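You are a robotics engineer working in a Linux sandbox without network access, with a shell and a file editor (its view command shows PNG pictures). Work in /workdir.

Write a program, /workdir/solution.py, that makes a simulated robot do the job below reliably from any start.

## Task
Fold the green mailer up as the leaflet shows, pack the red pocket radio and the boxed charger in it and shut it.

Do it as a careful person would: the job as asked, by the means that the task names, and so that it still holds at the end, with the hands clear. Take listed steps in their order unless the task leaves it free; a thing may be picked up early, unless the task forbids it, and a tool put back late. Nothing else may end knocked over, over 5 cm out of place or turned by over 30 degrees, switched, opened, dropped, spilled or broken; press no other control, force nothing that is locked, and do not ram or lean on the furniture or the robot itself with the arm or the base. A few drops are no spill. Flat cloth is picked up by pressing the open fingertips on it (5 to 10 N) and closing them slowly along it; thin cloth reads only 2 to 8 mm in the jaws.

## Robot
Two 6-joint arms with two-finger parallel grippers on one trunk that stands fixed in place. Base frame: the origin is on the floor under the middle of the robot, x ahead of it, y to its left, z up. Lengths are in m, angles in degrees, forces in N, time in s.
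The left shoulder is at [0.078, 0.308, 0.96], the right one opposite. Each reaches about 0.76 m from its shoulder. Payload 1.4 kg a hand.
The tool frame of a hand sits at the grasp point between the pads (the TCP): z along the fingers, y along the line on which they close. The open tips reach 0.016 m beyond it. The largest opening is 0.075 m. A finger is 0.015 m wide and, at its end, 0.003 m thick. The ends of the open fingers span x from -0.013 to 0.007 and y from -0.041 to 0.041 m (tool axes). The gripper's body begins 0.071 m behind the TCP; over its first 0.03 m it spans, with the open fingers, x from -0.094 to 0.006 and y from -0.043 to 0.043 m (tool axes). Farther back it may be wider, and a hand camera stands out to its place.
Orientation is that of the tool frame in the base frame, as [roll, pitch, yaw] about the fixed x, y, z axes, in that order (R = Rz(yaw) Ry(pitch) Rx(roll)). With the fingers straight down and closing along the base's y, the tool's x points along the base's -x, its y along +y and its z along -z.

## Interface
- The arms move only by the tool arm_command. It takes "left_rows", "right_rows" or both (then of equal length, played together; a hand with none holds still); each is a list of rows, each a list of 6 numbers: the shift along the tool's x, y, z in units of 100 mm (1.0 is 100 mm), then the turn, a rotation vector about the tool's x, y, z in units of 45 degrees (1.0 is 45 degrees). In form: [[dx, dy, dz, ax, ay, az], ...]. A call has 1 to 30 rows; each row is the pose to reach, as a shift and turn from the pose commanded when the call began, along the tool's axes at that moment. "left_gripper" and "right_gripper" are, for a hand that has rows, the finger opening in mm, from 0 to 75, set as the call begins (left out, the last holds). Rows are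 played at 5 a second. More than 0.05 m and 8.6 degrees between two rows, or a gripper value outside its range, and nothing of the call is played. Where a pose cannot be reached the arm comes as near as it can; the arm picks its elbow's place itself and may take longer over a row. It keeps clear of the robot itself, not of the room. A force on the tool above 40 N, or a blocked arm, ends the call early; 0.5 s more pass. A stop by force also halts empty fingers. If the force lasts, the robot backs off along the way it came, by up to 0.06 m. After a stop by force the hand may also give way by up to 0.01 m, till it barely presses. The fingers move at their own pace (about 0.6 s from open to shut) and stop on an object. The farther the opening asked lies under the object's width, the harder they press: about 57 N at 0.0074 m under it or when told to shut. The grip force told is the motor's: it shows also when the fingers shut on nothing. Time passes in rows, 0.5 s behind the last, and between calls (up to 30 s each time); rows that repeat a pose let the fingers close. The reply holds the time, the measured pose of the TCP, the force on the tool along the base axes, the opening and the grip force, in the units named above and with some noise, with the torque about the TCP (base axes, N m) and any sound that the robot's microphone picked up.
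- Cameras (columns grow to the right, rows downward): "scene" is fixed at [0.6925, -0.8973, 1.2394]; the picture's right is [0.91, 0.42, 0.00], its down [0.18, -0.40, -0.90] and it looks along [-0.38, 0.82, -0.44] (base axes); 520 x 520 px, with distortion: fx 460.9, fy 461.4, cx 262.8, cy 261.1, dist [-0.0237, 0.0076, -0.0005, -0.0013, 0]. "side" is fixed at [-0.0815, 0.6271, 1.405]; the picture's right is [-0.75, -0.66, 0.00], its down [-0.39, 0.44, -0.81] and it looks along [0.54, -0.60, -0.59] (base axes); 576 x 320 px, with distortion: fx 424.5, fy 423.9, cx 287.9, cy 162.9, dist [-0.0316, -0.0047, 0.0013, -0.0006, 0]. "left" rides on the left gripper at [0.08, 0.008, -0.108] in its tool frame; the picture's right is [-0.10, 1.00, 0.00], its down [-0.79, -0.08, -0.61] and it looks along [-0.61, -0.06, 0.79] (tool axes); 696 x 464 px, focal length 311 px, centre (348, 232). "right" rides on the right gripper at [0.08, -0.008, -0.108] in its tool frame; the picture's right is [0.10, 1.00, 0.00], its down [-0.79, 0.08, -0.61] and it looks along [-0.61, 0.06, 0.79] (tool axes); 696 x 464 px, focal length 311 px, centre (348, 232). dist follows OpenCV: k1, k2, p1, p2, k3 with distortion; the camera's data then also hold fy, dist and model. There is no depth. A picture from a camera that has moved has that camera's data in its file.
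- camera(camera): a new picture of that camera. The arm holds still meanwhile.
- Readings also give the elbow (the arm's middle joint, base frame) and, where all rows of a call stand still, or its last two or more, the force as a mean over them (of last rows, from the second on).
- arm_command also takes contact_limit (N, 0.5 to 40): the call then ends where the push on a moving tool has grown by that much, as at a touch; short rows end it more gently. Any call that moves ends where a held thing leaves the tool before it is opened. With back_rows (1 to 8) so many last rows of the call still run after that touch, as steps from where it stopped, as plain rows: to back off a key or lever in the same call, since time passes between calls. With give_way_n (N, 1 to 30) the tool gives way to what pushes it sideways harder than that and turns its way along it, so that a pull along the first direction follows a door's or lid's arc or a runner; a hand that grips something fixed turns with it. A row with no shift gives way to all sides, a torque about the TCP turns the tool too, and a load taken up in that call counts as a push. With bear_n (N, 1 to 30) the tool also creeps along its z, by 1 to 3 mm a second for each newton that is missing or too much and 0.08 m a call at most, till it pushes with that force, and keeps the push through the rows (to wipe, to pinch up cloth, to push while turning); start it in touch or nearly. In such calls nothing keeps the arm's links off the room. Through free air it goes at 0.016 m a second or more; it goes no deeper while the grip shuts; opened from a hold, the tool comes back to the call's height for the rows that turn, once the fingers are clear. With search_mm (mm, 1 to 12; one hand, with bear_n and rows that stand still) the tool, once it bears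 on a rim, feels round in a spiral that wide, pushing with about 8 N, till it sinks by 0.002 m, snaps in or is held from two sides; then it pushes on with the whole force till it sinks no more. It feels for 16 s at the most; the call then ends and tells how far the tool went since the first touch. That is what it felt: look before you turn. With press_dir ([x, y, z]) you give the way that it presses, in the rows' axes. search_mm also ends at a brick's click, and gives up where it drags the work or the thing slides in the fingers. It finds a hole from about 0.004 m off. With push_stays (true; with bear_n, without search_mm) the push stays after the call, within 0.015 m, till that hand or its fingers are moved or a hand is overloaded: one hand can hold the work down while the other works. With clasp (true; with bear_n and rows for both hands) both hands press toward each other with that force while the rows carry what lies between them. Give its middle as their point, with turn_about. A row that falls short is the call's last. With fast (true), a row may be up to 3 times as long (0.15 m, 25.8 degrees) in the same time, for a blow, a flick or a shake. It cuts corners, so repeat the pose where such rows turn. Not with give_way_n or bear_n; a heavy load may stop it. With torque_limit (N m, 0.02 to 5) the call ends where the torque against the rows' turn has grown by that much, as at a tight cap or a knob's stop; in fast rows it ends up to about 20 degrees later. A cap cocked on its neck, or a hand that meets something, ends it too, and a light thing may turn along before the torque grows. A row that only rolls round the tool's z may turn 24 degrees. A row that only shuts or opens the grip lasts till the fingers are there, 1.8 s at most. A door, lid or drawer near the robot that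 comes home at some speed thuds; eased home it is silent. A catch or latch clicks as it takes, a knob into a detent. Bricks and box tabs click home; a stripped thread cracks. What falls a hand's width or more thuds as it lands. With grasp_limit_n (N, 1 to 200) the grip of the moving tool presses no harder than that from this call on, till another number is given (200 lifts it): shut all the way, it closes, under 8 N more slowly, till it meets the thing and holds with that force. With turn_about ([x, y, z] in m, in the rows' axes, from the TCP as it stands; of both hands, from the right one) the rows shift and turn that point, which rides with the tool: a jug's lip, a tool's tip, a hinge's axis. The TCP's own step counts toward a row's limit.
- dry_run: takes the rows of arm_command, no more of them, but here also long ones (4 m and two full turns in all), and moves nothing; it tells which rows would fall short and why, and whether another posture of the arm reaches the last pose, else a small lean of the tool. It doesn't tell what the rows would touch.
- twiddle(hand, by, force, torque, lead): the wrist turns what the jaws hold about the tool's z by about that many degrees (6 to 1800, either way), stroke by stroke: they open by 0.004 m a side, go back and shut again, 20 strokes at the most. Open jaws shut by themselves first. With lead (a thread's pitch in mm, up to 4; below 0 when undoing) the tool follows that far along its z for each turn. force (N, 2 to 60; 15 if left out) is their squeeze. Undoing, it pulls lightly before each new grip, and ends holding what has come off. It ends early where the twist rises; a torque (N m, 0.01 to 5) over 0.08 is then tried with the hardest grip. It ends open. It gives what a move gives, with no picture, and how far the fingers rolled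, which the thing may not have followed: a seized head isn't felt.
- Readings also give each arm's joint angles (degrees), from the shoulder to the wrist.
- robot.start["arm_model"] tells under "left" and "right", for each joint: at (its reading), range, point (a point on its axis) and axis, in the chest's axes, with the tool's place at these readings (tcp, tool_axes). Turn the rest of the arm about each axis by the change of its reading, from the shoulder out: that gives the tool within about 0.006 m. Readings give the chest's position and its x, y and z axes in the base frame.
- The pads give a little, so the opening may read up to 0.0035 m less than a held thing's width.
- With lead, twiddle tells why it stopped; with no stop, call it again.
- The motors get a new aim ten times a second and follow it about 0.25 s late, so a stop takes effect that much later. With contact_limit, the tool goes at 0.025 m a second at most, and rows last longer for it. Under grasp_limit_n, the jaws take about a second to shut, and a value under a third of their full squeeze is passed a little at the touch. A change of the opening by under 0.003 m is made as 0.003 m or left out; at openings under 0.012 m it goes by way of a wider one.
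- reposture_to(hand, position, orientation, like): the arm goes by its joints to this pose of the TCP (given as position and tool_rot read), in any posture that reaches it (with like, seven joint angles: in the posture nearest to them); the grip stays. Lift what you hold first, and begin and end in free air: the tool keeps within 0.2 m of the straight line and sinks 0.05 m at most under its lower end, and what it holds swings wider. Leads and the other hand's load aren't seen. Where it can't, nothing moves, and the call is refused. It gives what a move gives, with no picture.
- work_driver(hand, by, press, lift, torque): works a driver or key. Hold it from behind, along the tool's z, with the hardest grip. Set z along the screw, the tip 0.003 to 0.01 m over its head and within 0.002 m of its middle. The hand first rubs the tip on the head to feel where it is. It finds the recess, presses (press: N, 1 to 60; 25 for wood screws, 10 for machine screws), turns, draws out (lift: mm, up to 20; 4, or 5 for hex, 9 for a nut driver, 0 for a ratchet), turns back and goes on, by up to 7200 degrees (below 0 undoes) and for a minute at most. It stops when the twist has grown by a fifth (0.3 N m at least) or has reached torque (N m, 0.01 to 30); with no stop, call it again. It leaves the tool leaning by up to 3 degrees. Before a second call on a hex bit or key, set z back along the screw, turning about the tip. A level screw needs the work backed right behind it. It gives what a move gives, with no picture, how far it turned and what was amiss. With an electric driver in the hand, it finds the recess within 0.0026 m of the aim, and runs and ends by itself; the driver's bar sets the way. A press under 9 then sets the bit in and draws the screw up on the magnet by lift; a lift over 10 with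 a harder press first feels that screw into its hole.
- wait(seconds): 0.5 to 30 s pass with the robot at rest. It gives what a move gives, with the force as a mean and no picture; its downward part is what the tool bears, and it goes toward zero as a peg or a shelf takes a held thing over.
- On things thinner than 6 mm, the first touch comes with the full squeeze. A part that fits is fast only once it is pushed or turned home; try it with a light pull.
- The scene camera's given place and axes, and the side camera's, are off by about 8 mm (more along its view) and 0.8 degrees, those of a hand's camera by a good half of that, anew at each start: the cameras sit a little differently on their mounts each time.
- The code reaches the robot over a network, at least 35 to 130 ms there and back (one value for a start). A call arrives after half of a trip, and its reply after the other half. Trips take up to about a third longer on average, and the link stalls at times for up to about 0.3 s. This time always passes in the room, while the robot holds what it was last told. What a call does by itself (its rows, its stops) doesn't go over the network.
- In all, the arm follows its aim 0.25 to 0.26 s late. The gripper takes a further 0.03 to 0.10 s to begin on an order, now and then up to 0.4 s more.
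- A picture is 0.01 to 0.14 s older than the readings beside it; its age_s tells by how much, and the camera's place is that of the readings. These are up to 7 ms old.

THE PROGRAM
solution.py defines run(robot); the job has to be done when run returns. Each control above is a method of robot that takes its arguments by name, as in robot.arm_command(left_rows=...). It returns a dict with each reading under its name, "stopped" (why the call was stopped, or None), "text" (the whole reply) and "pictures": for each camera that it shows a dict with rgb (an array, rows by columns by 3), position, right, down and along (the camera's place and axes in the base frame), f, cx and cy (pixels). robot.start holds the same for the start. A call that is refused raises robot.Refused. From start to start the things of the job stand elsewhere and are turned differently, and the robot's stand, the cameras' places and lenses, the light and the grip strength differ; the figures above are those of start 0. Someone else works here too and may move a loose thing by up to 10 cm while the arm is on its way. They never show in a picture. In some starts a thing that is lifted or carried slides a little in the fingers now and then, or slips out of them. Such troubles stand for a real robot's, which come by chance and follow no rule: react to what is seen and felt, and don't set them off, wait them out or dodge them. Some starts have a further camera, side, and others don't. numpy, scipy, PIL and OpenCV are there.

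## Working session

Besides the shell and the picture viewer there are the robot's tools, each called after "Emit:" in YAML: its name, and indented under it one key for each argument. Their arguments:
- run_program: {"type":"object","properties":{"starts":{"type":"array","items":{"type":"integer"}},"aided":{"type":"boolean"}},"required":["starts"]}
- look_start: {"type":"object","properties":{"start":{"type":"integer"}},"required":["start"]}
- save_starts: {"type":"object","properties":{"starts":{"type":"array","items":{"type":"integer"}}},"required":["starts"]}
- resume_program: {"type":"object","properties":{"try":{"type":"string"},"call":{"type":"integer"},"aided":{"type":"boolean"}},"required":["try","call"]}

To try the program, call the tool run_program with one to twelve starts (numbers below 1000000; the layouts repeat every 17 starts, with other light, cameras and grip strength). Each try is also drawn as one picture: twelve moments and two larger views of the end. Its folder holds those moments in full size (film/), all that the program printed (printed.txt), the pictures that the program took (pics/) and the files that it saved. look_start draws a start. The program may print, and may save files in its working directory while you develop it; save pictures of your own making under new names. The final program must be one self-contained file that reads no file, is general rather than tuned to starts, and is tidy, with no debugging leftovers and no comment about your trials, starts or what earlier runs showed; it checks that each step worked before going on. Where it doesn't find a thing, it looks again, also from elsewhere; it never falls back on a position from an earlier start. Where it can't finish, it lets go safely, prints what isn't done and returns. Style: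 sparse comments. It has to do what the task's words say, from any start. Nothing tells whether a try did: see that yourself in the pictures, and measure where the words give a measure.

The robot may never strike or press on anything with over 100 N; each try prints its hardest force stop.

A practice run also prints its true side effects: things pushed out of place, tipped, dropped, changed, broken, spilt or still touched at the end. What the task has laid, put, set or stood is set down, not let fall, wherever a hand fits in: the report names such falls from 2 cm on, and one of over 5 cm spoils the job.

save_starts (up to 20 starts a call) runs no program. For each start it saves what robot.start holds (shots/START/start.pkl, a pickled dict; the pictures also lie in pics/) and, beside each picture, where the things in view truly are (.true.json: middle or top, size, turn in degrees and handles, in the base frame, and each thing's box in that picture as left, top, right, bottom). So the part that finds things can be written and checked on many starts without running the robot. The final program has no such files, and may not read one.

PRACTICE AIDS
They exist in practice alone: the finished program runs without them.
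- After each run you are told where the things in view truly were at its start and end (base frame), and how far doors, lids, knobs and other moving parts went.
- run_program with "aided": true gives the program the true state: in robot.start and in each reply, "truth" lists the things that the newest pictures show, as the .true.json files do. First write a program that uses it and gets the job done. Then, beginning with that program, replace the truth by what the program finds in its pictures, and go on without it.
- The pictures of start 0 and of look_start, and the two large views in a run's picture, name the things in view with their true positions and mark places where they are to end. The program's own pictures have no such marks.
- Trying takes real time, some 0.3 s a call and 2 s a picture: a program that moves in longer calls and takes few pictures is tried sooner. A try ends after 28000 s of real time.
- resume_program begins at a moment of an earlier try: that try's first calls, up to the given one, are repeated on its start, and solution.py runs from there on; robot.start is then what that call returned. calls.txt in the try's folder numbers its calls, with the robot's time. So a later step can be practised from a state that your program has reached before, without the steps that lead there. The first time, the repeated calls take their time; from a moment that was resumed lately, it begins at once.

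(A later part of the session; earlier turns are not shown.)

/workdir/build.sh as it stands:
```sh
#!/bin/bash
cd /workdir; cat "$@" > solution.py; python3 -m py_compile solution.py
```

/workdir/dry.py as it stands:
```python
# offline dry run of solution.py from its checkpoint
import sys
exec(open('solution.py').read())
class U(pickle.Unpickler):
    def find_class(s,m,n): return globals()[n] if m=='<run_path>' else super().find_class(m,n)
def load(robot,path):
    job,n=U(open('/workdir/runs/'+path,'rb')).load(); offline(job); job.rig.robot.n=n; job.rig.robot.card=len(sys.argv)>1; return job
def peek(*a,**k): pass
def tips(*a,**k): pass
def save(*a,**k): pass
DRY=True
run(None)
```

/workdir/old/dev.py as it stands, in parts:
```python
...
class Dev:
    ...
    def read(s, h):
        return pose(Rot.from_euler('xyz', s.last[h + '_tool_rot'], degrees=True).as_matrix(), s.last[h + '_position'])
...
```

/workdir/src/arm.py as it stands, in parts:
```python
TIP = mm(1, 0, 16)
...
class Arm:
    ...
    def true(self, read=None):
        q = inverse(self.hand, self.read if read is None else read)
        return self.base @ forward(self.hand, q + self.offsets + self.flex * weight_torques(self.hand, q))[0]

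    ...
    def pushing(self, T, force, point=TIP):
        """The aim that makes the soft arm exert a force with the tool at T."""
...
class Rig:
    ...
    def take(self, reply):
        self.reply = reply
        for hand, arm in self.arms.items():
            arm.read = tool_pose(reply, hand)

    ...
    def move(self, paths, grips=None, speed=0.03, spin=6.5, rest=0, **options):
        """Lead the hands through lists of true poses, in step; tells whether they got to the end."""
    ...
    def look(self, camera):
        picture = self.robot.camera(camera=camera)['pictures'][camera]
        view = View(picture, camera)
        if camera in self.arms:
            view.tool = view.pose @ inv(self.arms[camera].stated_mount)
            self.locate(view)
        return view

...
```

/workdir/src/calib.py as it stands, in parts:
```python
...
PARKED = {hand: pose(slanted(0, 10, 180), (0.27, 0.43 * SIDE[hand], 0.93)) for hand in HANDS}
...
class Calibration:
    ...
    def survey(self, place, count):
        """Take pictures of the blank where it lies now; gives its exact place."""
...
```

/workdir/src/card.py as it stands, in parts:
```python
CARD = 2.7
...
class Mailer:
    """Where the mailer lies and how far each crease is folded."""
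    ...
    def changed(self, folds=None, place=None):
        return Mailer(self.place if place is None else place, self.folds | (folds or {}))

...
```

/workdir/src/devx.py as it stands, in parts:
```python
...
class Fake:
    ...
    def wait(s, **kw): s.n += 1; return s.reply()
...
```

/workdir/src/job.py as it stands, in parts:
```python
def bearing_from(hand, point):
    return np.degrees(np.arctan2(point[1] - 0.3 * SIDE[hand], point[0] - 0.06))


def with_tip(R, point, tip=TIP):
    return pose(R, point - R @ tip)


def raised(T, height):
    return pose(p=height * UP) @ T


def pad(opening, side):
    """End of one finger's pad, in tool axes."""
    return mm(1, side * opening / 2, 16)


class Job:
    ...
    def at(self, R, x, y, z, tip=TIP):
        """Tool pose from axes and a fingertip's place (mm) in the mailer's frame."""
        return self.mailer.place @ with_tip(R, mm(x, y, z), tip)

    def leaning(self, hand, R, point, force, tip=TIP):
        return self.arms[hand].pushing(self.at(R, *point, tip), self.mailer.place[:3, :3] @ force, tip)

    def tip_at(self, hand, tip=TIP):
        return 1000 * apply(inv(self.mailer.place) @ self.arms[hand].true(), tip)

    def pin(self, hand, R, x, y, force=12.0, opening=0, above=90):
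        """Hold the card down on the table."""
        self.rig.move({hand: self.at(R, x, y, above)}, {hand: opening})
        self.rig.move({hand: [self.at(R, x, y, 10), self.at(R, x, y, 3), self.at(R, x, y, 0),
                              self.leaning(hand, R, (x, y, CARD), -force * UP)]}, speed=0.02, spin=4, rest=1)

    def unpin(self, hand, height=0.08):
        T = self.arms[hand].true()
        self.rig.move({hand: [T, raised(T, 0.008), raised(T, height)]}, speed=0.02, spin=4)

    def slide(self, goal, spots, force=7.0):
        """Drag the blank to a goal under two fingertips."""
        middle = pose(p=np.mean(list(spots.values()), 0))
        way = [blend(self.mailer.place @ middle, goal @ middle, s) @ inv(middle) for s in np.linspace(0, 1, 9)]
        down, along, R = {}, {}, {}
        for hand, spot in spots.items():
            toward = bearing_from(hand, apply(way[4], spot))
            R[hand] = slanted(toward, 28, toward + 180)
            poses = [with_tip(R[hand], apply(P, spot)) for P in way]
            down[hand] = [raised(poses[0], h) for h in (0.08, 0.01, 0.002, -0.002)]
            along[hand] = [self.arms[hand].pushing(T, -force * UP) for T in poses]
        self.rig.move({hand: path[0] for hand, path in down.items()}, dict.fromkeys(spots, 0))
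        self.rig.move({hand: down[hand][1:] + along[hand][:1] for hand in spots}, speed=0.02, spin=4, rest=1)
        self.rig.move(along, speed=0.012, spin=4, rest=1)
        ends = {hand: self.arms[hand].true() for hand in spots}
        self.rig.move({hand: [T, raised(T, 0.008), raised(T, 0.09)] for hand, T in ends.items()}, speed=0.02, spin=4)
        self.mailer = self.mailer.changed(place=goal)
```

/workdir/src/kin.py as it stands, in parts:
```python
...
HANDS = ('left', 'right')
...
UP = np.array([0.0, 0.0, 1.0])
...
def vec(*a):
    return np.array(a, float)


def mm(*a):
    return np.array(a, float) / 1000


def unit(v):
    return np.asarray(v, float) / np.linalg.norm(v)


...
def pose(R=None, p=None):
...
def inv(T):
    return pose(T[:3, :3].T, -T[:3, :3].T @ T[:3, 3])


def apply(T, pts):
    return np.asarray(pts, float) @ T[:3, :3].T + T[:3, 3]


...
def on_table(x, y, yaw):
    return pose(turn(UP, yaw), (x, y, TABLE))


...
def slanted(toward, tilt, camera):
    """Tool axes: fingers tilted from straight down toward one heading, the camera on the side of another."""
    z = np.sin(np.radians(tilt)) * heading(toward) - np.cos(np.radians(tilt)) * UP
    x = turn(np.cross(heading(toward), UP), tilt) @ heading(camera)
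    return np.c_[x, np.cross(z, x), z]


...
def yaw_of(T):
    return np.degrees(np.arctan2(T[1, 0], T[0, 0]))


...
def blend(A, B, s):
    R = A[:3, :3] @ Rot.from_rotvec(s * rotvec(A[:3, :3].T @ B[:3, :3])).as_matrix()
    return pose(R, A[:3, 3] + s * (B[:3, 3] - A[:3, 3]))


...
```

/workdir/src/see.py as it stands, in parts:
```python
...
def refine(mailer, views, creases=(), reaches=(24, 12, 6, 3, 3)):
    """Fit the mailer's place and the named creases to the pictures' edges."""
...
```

Emit:
resume_program:
  try: "014_start13"
  call: 41
  aided: true

```text
start 13: the program ran to its end; ended at 146 s after 28 calls; force stops 0; side effects: none; picture: runs/016_start13/film.png
truly, at the start (base frame, m): green mailer middle [0.395, -0.043, 0.741], turned 150.0 degrees; red pocket radio middle [0.375, -0.462, 0.749], turned -123.0 degrees; green mailer inside top [0.393, -0.046, 0.743], turned 150.0 degrees; boxed charger middle [0.438, 0.331, 0.748], turned -108.0 degrees; green mailer right front ear middle [0.338, 0.082, 0.741], turned to -0.0 degrees (shut 90.0, open 0.0); green mailer right wall top middle [0.261, 0.035, 0.741], turned to -0.0 degrees (shut 90.0, open 0.0); green mailer right outer wall middle [0.289, 0.019, 0.741], turned to -0.0 degrees (shut 90.0, open 0.0); green mailer right inner wall middle [0.234, 0.051, 0.741], turned to -0.0 degrees (shut 90.0, open 0.0); green mailer front wall middle [0.436, 0.026, 0.741], turned to 0.0 degrees (shut 90.0, open 0.0); green mailer right back ear middle [0.258, -0.054, 0.741], turned to 0.0 degrees (shut 90.0, open 0.0); green mailer lid middle [0.314, -0.18, 0.741], turned to -0.0 degrees (shut 90.0, open 0.0); green mailer back wall middle [0.354, -0.112, 0.741],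 turned to -0.0 degrees (shut 90.0, open 0.0); green mailer right lid wing middle [0.225, -0.129, 0.741], turned to 0.0 degrees (shut 90.0, open 0.0); green mailer tuck flap middle [0.276, -0.245, 0.741], turned to -0.0 degrees (shut 90.0, open 0.0); green mailer left lid wing middle [0.403, -0.233, 0.741], turned to 0.0 degrees (shut 90.0, open 0.0); green mailer left back ear middle [0.452, -0.168, 0.741], turned to 0.0 degrees (shut 90.0, open 0.0)
truly, at the end (base frame, m): green mailer middle [0.439, -0.043, 0.742], turned 153.0 degrees; red pocket radio middle [0.375, -0.462, 0.749], turned -123.0 degrees; green mailer inside top [0.437, -0.047, 0.743], turned 153.0 degrees; boxed charger middle [0.438, 0.331, 0.748], turned -108.0 degrees; green mailer back wall middle [0.402, -0.115, 0.741], turned to -0.0 degrees (shut 90.0, open 0.0); green mailer right back ear middle [0.303, -0.062, 0.742], turned to 0.1 degrees (shut 90.0, open 0.0); green mailer lid middle [0.367, -0.185, 0.742], turned to 0.0 degrees (shut 90.0, open 0.0); green mailer right outer wall middle [0.33, 0.013, 0.742], turned to 0.0 degrees (shut 90.0, open 0.0); green mailer right lid wing middle [0.275, -0.138, 0.742], turned to 0.1 degrees (shut 90.0, open 0.0); green mailer right wall top middle [0.301, 0.027, 0.742], turned to -0.0 degrees (shut 90.0, open 0.0); green mailer left back ear middle [0.503, -0.165, 0.742], turned to 0.1 degrees (shut 90.0, open 0.0); green mailer front wall middle [0.476, 0.028, 0.742], turned to 0.0 degrees (shut 90.0, open 0.0); green mailer left lid wing middle [0.458, -0.232, 0.742], turned to 0.1 degrees (shut 90.0, open 0.0); green mailer right inner wall middle [0.273, 0.042, 0.742], turned to -0.0 degrees (shut 90.0, open 0.0); green mailer right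 front ear middle [0.375, 0.078, 0.742], turned to 0.0 degrees (shut 90.0, open 0.0); green mailer tuck flap middle [0.332, -0.252, 0.742], turned to 0.0 degrees (shut 90.0, open 0.0)
truly, parts that move: green mailer right front ear turns from 90 (shut) to 0 (open) degrees: -0 at the start, -0 to -0 on the way, 0 at the end; green mailer right wall top turns from 90 (shut) to 0 (open) degrees: -0 at the start, -0 to -0 on the way, -0 at the end; green mailer right outer wall turns from 90 (shut) to 0 (open) degrees: -0 at the start, -0 to -0 on the way, 0 at the end; green mailer right inner wall turns from 90 (shut) to 0 (open) degrees: -0 at the start, -0 to -0 on the way, -0 at the end; green mailer front wall turns from 90 (shut) to 0 (open) degrees: 0 at the start, 0 to 0 on the way, 0 at the end; green mailer right back ear turns from 90 (shut) to 0 (open) degrees: 0 at the start, 0 to 0.1 on the way, 0.1 at the end; green mailer lid turns from 90 (shut) to 0 (open) degrees: -0 at the start, -0 to -0 on the way, 0 at the end; green mailer back wall turns from 90 (shut) to 0 (open) degrees: -0 at the start, -0 to -0 on the way, -0 at the end
tilt 28 cam 180 w 0 N 8
  #44 30 r [25.1 48.7  4.2] lag [ 38.4  37.5 -27.2] F [-4.7 -0.6  8.3] w 0
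  #45  M[0.379, -0.024, 0.742] y152.0 t0
  #46 -10 r [-13.6  47.1   5. ] lag [ -5.3  24.9 -17.5] F [4.1 0.7 8.2] w 0
  #47  M[0.405, -0.034, 0.742] y152.0 t0
tilt 28 cam 90 w 0 N 8
  #51 30 r [28.6 51.2  2.2] lag [ 32.6  34.5 -30.9] F [-3.8 -0.1  6. ] w 0
  #52  M[0.387, -0.024, 0.742] y151.0 t0
  #53 -10 r [-15.6  50.2   3. ] lag [  3.6  29.5 -19.3] F [3.7 1.3 8.4] w 0
  #54  M[0.42, -0.038, 0.742] y152.0 t0
tilt 12 cam 180 w 0 N 8
  #58 30 r [25.8 49.7  3. ] lag [ 32.9  24.6 -19.7] F [-4.4 -1.3  8.3] w 0
  #59  M[0.405, -0.029, 0.742] y152.0 t0
  #60 -10 r [-11.7  50.7   3.2] lag [-12.9  10.4 -14. ] F [4.2 2.  8. ] w 0
  #61  M[0.43, -0.042, 0.742] y152.0 t0
tilt 20 cam 180 w 40 N 8
  #65 30 r [29.  48.   3.9] lag [ 32.3  32.7 -23.2] F [-4.5 -0.7  7.6] w 40
  #66  M[0.413, -0.029, 0.742] y152.0 t0
  #67 -10 r [-13.1  49.4   4.1] lag [ -8.6  17.3 -15.1] F [4.1 1.4 8.6] w 40
  #68  M[0.438, -0.042, 0.742] y153.0 t0
```

```bash
cd /workdir; python3 - <<'E'
s=open('src/job.py').read()
a=s.index("    def slide(self")
s=s[:a]+'''    def slide(self, goal, spots, force=7.0):
        """Drag the blank to a goal under two fingertips."""
        middle = pose(p=np.mean(list(spots.values()), 0))
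        way = [blend(self.mailer.place @ middle, goal @ middle, s) @ inv(middle) for s in np.linspace(0, 1, 9)]
        down, along = {}, {}
        for hand, spot in spots.items():
            arm, track = self.arms[hand], np.array([apply(P, spot) for P in way])
            toward = bearing_from(hand, track[4])
            poses = [with_tip(slanted(toward, 24, toward + 180), p) for p in track]
            drags = [0.55 * d / (np.linalg.norm(d) + 0.0005) for d in np.gradient(track, axis=0)]
            down[hand] = [raised(poses[0], h) for h in (0.08, 0.01, 0.002, -0.002)] + [arm.pushing(poses[0], -force * UP)]
            along[hand] = [arm.pushing(T, force * (drag - UP)) for T, drag in zip(poses, drags)]
            along[hand] += [along[hand][-1], arm.pushing(poses[-1], -force * UP)]
        self.rig.move({hand: path[0] for hand, path in down.items()}, dict.fromkeys(spots, 0))
        self.rig.move({hand: path[1:] for hand, path in down.items()}, speed=0.02, spin=4, rest=1)
        self.rig.move(along, speed=0.02, spin=4)
        ends = {hand: self.arms[hand].true() for hand in spots}
        self.rig.move({hand: [T, raised(T, 0.008), raised(T, 0.09)] for hand, T in ends.items()}, speed=0.02, spin=4)
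        self.mailer = self.mailer.changed(place=goal)
'''
open('src/job.py','w').write(s)
E
cat > src/x2.py <<'E'
def run(robot):
    job = load(robot, '014_start13/ck_A.pkl'); rig = job.rig
    goal = on_table(0.375, -0.02, 180)
    job.slide(goal, {'left': mm(20, -70, CARD), 'right': mm(-20, 130, CARD)})
    rig.move(PARKED); peek(rig, 'slid')
    if 'DRY' in globals(): return
    job.mailer = Mailer(job.cal.survey(goal, 2))
    print('blank', job.mailer.place[:2, 3] * 1000, round(yaw_of(job.mailer.place), 1), 'rms', np.sqrt(np.mean(job.cal.fit.fun[40:] ** 2)).round(2))
    save(job, 'A')
E
./build.sh src/{kin,card,arm,see,calib,job,devx,x2}.py; python3 dry.py
```

```text
(no output)
```

Emit:
resume_program:
  try: "014_start13"
  call: 41
  aided: true

```text
start 13: the program ran to its end; ended at 128 s after 16 calls; force stops 0; side effects: none; picture: runs/017_start13/film.png
truly, at the start (base frame, m): green mailer middle [0.395, -0.043, 0.741], turned 150.0 degrees; red pocket radio middle [0.375, -0.462, 0.749], turned -123.0 degrees; green mailer inside top [0.393, -0.046, 0.743], turned 150.0 degrees; boxed charger middle [0.438, 0.331, 0.748], turned -108.0 degrees; green mailer right front ear middle [0.338, 0.082, 0.741], turned to -0.0 degrees (shut 90.0, open 0.0); green mailer right wall top middle [0.261, 0.035, 0.741], turned to -0.0 degrees (shut 90.0, open 0.0); green mailer right outer wall middle [0.289, 0.019, 0.741], turned to -0.0 degrees (shut 90.0, open 0.0); green mailer right inner wall middle [0.234, 0.051, 0.741], turned to -0.0 degrees (shut 90.0, open 0.0); green mailer front wall middle [0.436, 0.026, 0.741], turned to 0.0 degrees (shut 90.0, open 0.0); green mailer right back ear middle [0.258, -0.054, 0.741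], turned to 0.0 degrees (shut 90.0, open 0.0); green mailer lid middle [0.314, -0.18, 0.741], turned to -0.0 degrees (shut 90.0, open 0.0); green mailer back wall middle [0.354, -0.112, 0.741], turned to -0.0 degrees (shut 90.0, open 0.0); green mailer right lid wing middle [0.225, -0.129, 0.741], turned to 0.0 degrees (shut 90.0, open 0.0); green mailer tuck flap middle [0.276, -0.245, 0.741], turned to -0.0 degrees (shut 90.0, open 0.0); green mailer left lid wing middle [0.403, -0.233, 0.741], turned to 0.0 degrees (shut 90.0, open 0.0); green mailer left back ear middle [0.452, -0.168, 0.741], turned to 0.0 degrees (shut 90.0, open 0.0)
truly, at the end (base frame, m): green mailer middle [0.389, -0.023, 0.742], turned 162.0 degrees; red pocket radio middle [0.375, -0.462, 0.749], turned -123.0 degrees; green mailer inside top [0.388, -0.027, 0.743], turned 162.0 degrees; boxed charger middle [0.438, 0.331, 0.748], turned -108.0 degrees; green mailer tuck flap middle [0.315, -0.246, 0.742], turned to 0.0 degrees (shut 90.0, open 0.0); green mailer lid middle [0.339, -0.174, 0.741], turned to 0.0 degrees (shut 90.0, open 0.0); green mailer left lid wing middle [0.436, -0.207, 0.742], turned to 0.1 degrees (shut 90.0, open 0.0); green mailer right lid wing middle [0.241, -0.142, 0.742], turned to 0.1 degrees (shut 90.0, open 0.0); leaflet middle [0.624, 0.35, 0.873], turned -90.0 degrees; green mailer right front ear middle [0.307, 0.088, 0.742], turned to 0.0 degrees (shut 90.0, open 0.0); green mailer back wall middle [0.364, -0.1, 0.742], turned to -0.0 degrees (shut 90.0, open 0.0); green mailer left back ear middle [0.471, -0.134, 0.742], turned to 0.1 degrees (shut 90.0, open 0.0); green mailer right back ear middle [0.257, -0.063, 0.742], turned to 0.1 degrees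 (shut 90.0, open 0.0); green mailer right inner wall middle [0.212, 0.036, 0.742], turned to -0.0 degrees (shut 90.0, open 0.0); green mailer front wall middle [0.414, 0.053, 0.742], turned to 0.0 degrees (shut 90.0, open 0.0); green mailer right wall top middle [0.242, 0.026, 0.742], turned to -0.0 degrees (shut 90.0, open 0.0)
truly, parts that move: green mailer right front ear turns from 90 (shut) to 0 (open) degrees: -0 at the start, -0 to -0 on the way, 0 at the end; green mailer right wall top turns from 90 (shut) to 0 (open) degrees: -0 at the start, -0 to -0 on the way, -0 at the end; green mailer right outer wall turns from 90 (shut) to 0 (open) degrees: -0 at the start, -0 to -0 on the way, 0 at the end; green mailer right inner wall turns from 90 (shut) to 0 (open) degrees: -0 at the start, -0 to -0 on the way, -0 at the end; green mailer front wall turns from 90 (shut) to 0 (open) degrees: 0 at the start, 0 to 0 on the way, 0 at the end; green mailer right back ear turns from 90 (shut) to 0 (open) degrees: 0 at the start, 0 to 0.1 on the way, 0.1 at the end; green mailer lid turns from 90 (shut) to 0 (open) degrees: -0 at the start, -0 to -0 on the way, 0 at the end; green mailer back wall turns from 90 (shut) to 0 (open) degrees: -0 at the start, -0 to -0 on the way, -0 at the end
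  #47 slid M[0.389, -0.023, 0.742] y162.0 t0
blank [389.8 -22.3] 162.0 rms 0.83
CK A call 57
```

```bash
cd /workdir; cat > src/x3.py <<'E'
def run(robot):
    job = load(robot, '017_start13/ck_A.pkl'); rig = job.rig; h = 'right'
    P = job.mailer.place; Rl = P[:3, :3].T @ slanted(-45, 25, 135); R = P[:3, :3].T @ slanted(25, 20, 205)
    job.pin('left', Rl, 0, -70, 16); job.pin(h, R, 0, 130, 6)
    for mu in (0.3, 0.5, 0.7, 0.9, 1.1):
        rig.move({h: job.leaning(h, R, (0, 130, CARD), vec(0, 6 * mu, -6))}, speed=0.008, rest=1); tips(job, str(mu), h)
        rig.robot.wait(seconds=2); rig.take(rig.robot.wait(seconds=0.5)); tips(job, '+2s', h)
    peek(rig); job.unpin(h); job.unpin('left')
    play = rig.play
    def spy(rows, grips, options):
        ok = play(rows, grips, options); tips(job); return ok
    rig.play = spy
    job.slide(on_table(0.375, -0.02, 180), {'left': mm(20, -40, CARD), 'right': mm(-20, 130, CARD)}, 4.0); peek(rig)
E
./build.sh src/{kin,card,arm,see,calib,job,devx,x3}.py; python3 dry.py
```

```text
(no output)
```

Emit:
resume_program:
  try: "017_start13"
  call: 57
  aided: true

```text
start 13: the program ran to its end; ended at 177 s after 27 calls; force stops 0; side effects: none; picture: runs/018_start13/film.png
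truly, at the start (base frame, m): green mailer middle [0.395, -0.043, 0.741], turned 150.0 degrees; red pocket radio middle [0.375, -0.462, 0.749], turned -123.0 degrees; green mailer inside top [0.393, -0.046, 0.743], turned 150.0 degrees; boxed charger middle [0.438, 0.331, 0.748], turned -108.0 degrees; green mailer right front ear middle [0.338, 0.082, 0.741], turned to -0.0 degrees (shut 90.0, open 0.0); green mailer right wall top middle [0.261, 0.035, 0.741], turned to -0.0 degrees (shut 90.0, open 0.0); green mailer right outer wall middle [0.289, 0.019, 0.741], turned to -0.0 degrees (shut 90.0, open 0.0); green mailer right inner wall middle [0.234, 0.051, 0.741], turned to -0.0 degrees (shut 90.0, open 0.0); green mailer front wall middle [0.436, 0.026, 0.741], turned to 0.0 degrees (shut 90.0, open 0.0); green mailer right back ear middle [0.258, -0.054, 0.741], turned to 0.0 degrees (shut 90.0, open 0.0); green mailer lid middle [0.314, -0.18, 0.741], turned to -0.0 degrees (shut 90.0, open 0.0); green mailer back wall middle [0.354, -0.112, 0.741], turned to -0.0 degrees (shut 90.0, open 0.0); green mailer right lid wing middle [0.225, -0.129, 0.741], turned to 0.0 degrees (shut 90.0, open 0.0); green mailer tuck flap middle [0.276, -0.245, 0.741], turned to -0.0 degrees (shut 90.0, open 0.0); green mailer left lid wing middle [0.403, -0.233, 0.741], turned to 0.0 degrees (shut 90.0, open 0.0); green mailer left back ear middle [0.452, -0.168, 0.741], turned to 0.0 degrees (shut 90.0, open 0.0)
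truly, at the end (base frame, m): green mailer middle [0.391, -0.021, 0.742], turned 163.0 degrees; red pocket radio middle [0.375, -0.462, 0.749], turned -123.0 degrees; green mailer inside top [0.39, -0.025, 0.743], turned 163.0 degrees; boxed charger middle [0.438, 0.331, 0.748], turned -108.0 degrees; green mailer lid middle [0.345, -0.174, 0.741], turned to 0.0 degrees (shut 90.0, open 0.0); green mailer back wall middle [0.368, -0.099, 0.742], turned to -0.0 degrees (shut 90.0, open 0.0); green mailer front wall middle [0.414, 0.056, 0.742], turned to 0.0 degrees (shut 90.0, open 0.0); green mailer right front ear middle [0.306, 0.087, 0.742], turned to 0.0 degrees (shut 90.0, open 0.0); green mailer right outer wall middle [0.273, 0.014, 0.742], turned to 0.0 degrees (shut 90.0, open 0.0); green mailer left lid wing middle [0.444, -0.204, 0.742], turned to 0.1 degrees (shut 90.0, open 0.0); green mailer tuck flap middle [0.324, -0.246, 0.742], turned to 0.0 degrees (shut 90.0, open 0.0); green mailer left back ear middle [0.476, -0.129, 0.742], turned to 0.1 degrees (shut 90.0, open 0.0); green mailer right wall top middle [0.242, 0.023, 0.742], turned to -0.0 degrees (shut 90.0, open 0.0); green mailer right lid wing middle [0.246, -0.145, 0.742], turned to 0.1 degrees (shut 90.0, open 0.0); green mailer right back ear middle [0.26, -0.065, 0.742], turned to 0.1 degrees (shut 90.0, open 0.0); green mailer right inner wall middle [0.212, 0.032, 0.742], turned to -0.0 degrees (shut 90.0, open 0.0)
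truly, parts that move: green mailer right front ear turns from 90 (shut) to 0 (open) degrees: -0 at the start, -0 to -0 on the way, 0 at the end; green mailer right wall top turns from 90 (shut) to 0 (open) degrees: -0 at the start, -0 to -0 on the way, -0 at the end; green mailer right outer wall turns from 90 (shut) to 0 (open) degrees: -0 at the start, -0 to -0 on the way, 0 at the end; green mailer right inner wall turns from 90 (shut) to 0 (open) degrees: -0 at the start, -0 to -0 on the way, -0 at the end; green mailer front wall turns from 90 (shut) to 0 (open) degrees: 0 at the start, 0 to 0 on the way, 0 at the end; green mailer right back ear turns from 90 (shut) to 0 (open) degrees: 0 at the start, 0 to 0.1 on the way, 0.1 at the end; green mailer lid turns from 90 (shut) to 0 (open) degrees: -0 at the start, -0 to -0 on the way, 0 at the end; green mailer back wall turns from 90 (shut) to 0 (open) degrees: -0 at the start, -0 to -0 on the way, -0 at the end
  #62 0.3 r [  0.3 133.6   4.1] lag [ 16.2  20.9 -15.8] F [ 1.1 -0.7 11.5] w 0
  #64 +2s r [  0.3 133.6   4.1] lag [ 16.2  20.9 -15.8] F [ 1.1 -1.  11.5] w 0
  #65 0.5 r [  0.2 134.1   4. ] lag [ 19.1  28.  -17.5] F [ 1.9 -2.6 11.8] w 0
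  #67 +2s r [  0.2 134.1   4. ] lag [ 19.1  28.  -17.5] F [ 1.1 -2.3 11.8] w 0
  #68 0.7 r [  0.8 134.7   3.8] lag [ 21.4  34.9 -18.9] F [ 0.9 -1.9 12.2] w 0
  #70 +2s r [  0.7 134.6   3.8] lag [ 21.4  35.  -18.9] F [ 1.3 -2.  11.9] w 0
  #71 0.9 r [  1.1 135.4   3.7] lag [ 24.   41.8 -20.1] F [ 0.4 -3.4 12.4] w 0
  #73 +2s r [  0.9 135.7   3.8] lag [ 24.2  41.5 -20.2] F [ 1.2 -3.5 12.5] w 0
  #74 1.1 r [  1.2 136.2   3.7] lag [ 26.9  48.5 -21.4] F [-0.4 -5.1 12.7] w 0
  #76 +2s r [  1.2 136.2   3.7] lag [ 26.9  48.5 -21.3] F [ 1.2 -4.4 12.3] w 0
  #77  M[0.39, -0.024, 0.742] y161.0 t0
  #80  l [ 21.1 -39.5  81.1] lag [-1.1 -0.5  1.6] F [ 1.7 -2.2 -0.1] w 0
  #80  r [-19.7 130.7  81.7] lag [-0.3 -0.7  1. ] F [-2.2 -2.3  1. ] w 0
  #81  l [ 21.8 -40.8   3.5] lag [ 11.8  -5.5 -13.5] F [ 2.1 -0.4  7.3] w 0
  #81  r [-17.6 131.7   4.8] lag [  7.5   7.9 -11. ] F [ 0.7  1.6 11.9] w 0
  #82  l [ 36.6 -33.6   4.6] lag [ 22.6  -2.5 -13.6] F [ 0.9 -1.1  2.2] w 0
  #82  r [-25.2 128.5   4.2] lag [ -8.8   1.  -11.6] F [ 3.7  1.5 13.4] w 0
  #83  l [ 37.1 -34.2  95.3] lag [-0.5  0.5 -0.8] F [-1.7  0.5 -1.7] w 0
  #83  r [-24.3 127.9  95.1] lag [-0.8  0.6 -0.9] F [-0.9 -1.8 -1. ] w 0
  #84  M[0.391, -0.021, 0.742] y163.0 t0
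```

```bash
cd /workdir; python3 - <<'E'
s=open('src/job.py').read()
a=s.index("    def slide(self")
s=s[:a]+'''    def slide(self, goal, spots, force=6.0):
        """Drag the blank to a goal under two fingertips."""
        middle = pose(p=np.mean(list(spots.values()), 0))
        way = [blend(self.mailer.place @ middle, goal @ middle, s) @ inv(middle) for s in np.linspace(0, 1, 9)]
        down, along, ends = {}, {}, {}
        for hand, spot in spots.items():
            arm, track = self.arms[hand], np.array([apply(P, spot + mm(0, 0, 2)) for P in way])
            toward = bearing_from(hand, track[4])
            poses = [with_tip(slanted(toward, 24, toward + 180), p) for p in track]
            drags = [d / (np.linalg.norm(d) + 0.0005) for d in np.gradient(track, axis=0)]
            down[hand] = [raised(poses[0], h) for h in (0.08, 0.01, 0.002, -0.001)] + [arm.pushing(poses[0], -force * UP)]
            along[hand] = [arm.pushing(T, force * (0.55 * drag - UP)) for T, drag in zip(poses, drags)]
            ends[hand] = track[-1] + 0.005 * drags[-1]
        self.rig.move({hand: path[0] for hand, path in down.items()}, dict.fromkeys(spots, 0))
        self.rig.move({hand: path[1:] for hand, path in down.items()}, speed=0.02, spin=4, rest=1)
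        self.rig.move(along, speed=0.02, spin=4, rest=1)
        short = {hand: np.clip((end - apply(self.arms[hand].true(), TIP)) * (1, 1, 0), -0.025, 0.025) for hand, end in ends.items()}
        self.rig.move({hand: pose(p=short[hand]) @ along[hand][-1] for hand in spots}, speed=0.01, rest=1)
        ends = {hand: self.arms[hand].true() for hand in spots}
        self.rig.move({hand: [T, raised(T, 0.008), raised(T, 0.09)] for hand, T in ends.items()}, speed=0.02, spin=4)
        self.mailer = self.mailer.changed(place=goal)

    def raise_edge(self, hand, R, tip, crease, edge, angle, force=6.0):
        """Press a pad against a flat flap's edge and swing the flap up by that grip; points in mm."""
        inward = unit(crease - edge)
        press = lambda point, push: self.leaning(hand, R, point, push, tip)
        start = edge - 7 * inward
        self.rig.move({hand: press(start + 30 * UP, 0 * UP)})
        self.rig.move({hand: [press(start + 5 * UP, 0 * UP), press(start, -1.5 * UP)]}, speed=0.015, rest=1)
        floor = self.tip_at(hand, tip)[2]
        for push in (2.0, 3.2, 4.4, 5.5, force, force):
            here = self.tip_at(hand, tip)
            here[2] = floor
            self.rig.move({hand: press(here + inward, push * inward - 2 * UP)}, speed=0.005, rest=1)
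            tips(self, 'catch', hand, tip)
        here = self.tip_at(hand, tip)
        reach = (crease - here) @ inward
        arc = []
        for a in np.radians(np.linspace(angle / 4, angle, 4)):
            out, rise = UP * np.sin(a) - inward * np.cos(a), UP * np.cos(a) + inward * np.sin(a)
            arc.append(press(here + reach * (inward + out), 1.5 * rise - force * out))
        self.rig.move({hand: arc}, rest=1)
'''
open('src/job.py','w').write(s)
E
cat > src/x2.py <<'E'
def run(robot):
    job = load(robot, '017_start13/ck_A.pkl'); rig = job.rig
    goal = on_table(0.375, -0.02, 180)
    job.slide(goal, {'left': mm(20, -70, CARD), 'right': mm(-20, 130, CARD)})
    peek(rig, 'slid')
    if 'DRY' not in globals():
        job.mailer, n = refine(job.mailer, [rig.look(h) for h in HANDS], reaches=(40, 24, 12, 6, 3, 3))
        print('blank', job.mailer.place[:2, 3] * 1000, round(yaw_of(job.mailer.place), 1), n)
    save(job, 'A')
    rig.move({'right': job.at(slanted(-90, 5, 0), 0, 285, 80)}, {'right': 30})
    job.pin('left', slanted(115, 38, -65), 0, 150)
    R = slanted(-90, 5, 0); tip = pad(30, -np.sign(R[1, 1]) * -1)
    print(R, tip)
    job.raise_edge('right', R, tip, vec(0, 209.3, 0), vec(0, 260.3, 0), 40); tips(job, 'arc', 'right', tip)
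    peek(rig, 'lifted', 'right')
    T = job.arms['right'].true()
    rig.move({'right': [T, job.at(R, 0, 275, 45, tip)]}); peek(rig, 'off', 'right')
    job.unpin('left'); save(job, 'tuck')
E
./build.sh src/{kin,card,arm,see,calib,job,devx,x2}.py; python3 dry.py
```

```text
[[ 1.  -0.   0. ]
 [ 0.  -1.  -0.1]
 [ 0.   0.1 -1. ]] [ 0. -0.  0.]
  #72 {'hands': 7}
  #73 {'hands': 2}
  #74 {'hands': 1}
  #75 {'hands': 4}
```

```bash
cd /workdir && ls && wc -l src/*.py
```

```text
__pycache__
build.sh
dry.py
lib.py
mont.py
old
pics
runs
shots
solution.py
src
start0
t1.py
t2.py
t3.py
t4.py
t5.py
tmp
  149 src/arm.py
  113 src/calib.py
   80 src/card.py
  114 src/devx.py
   87 src/job.py
  142 src/kin.py
  189 src/see.py
   20 src/x1.py
   18 src/x2.py
   13 src/x3.py
  925 total
```

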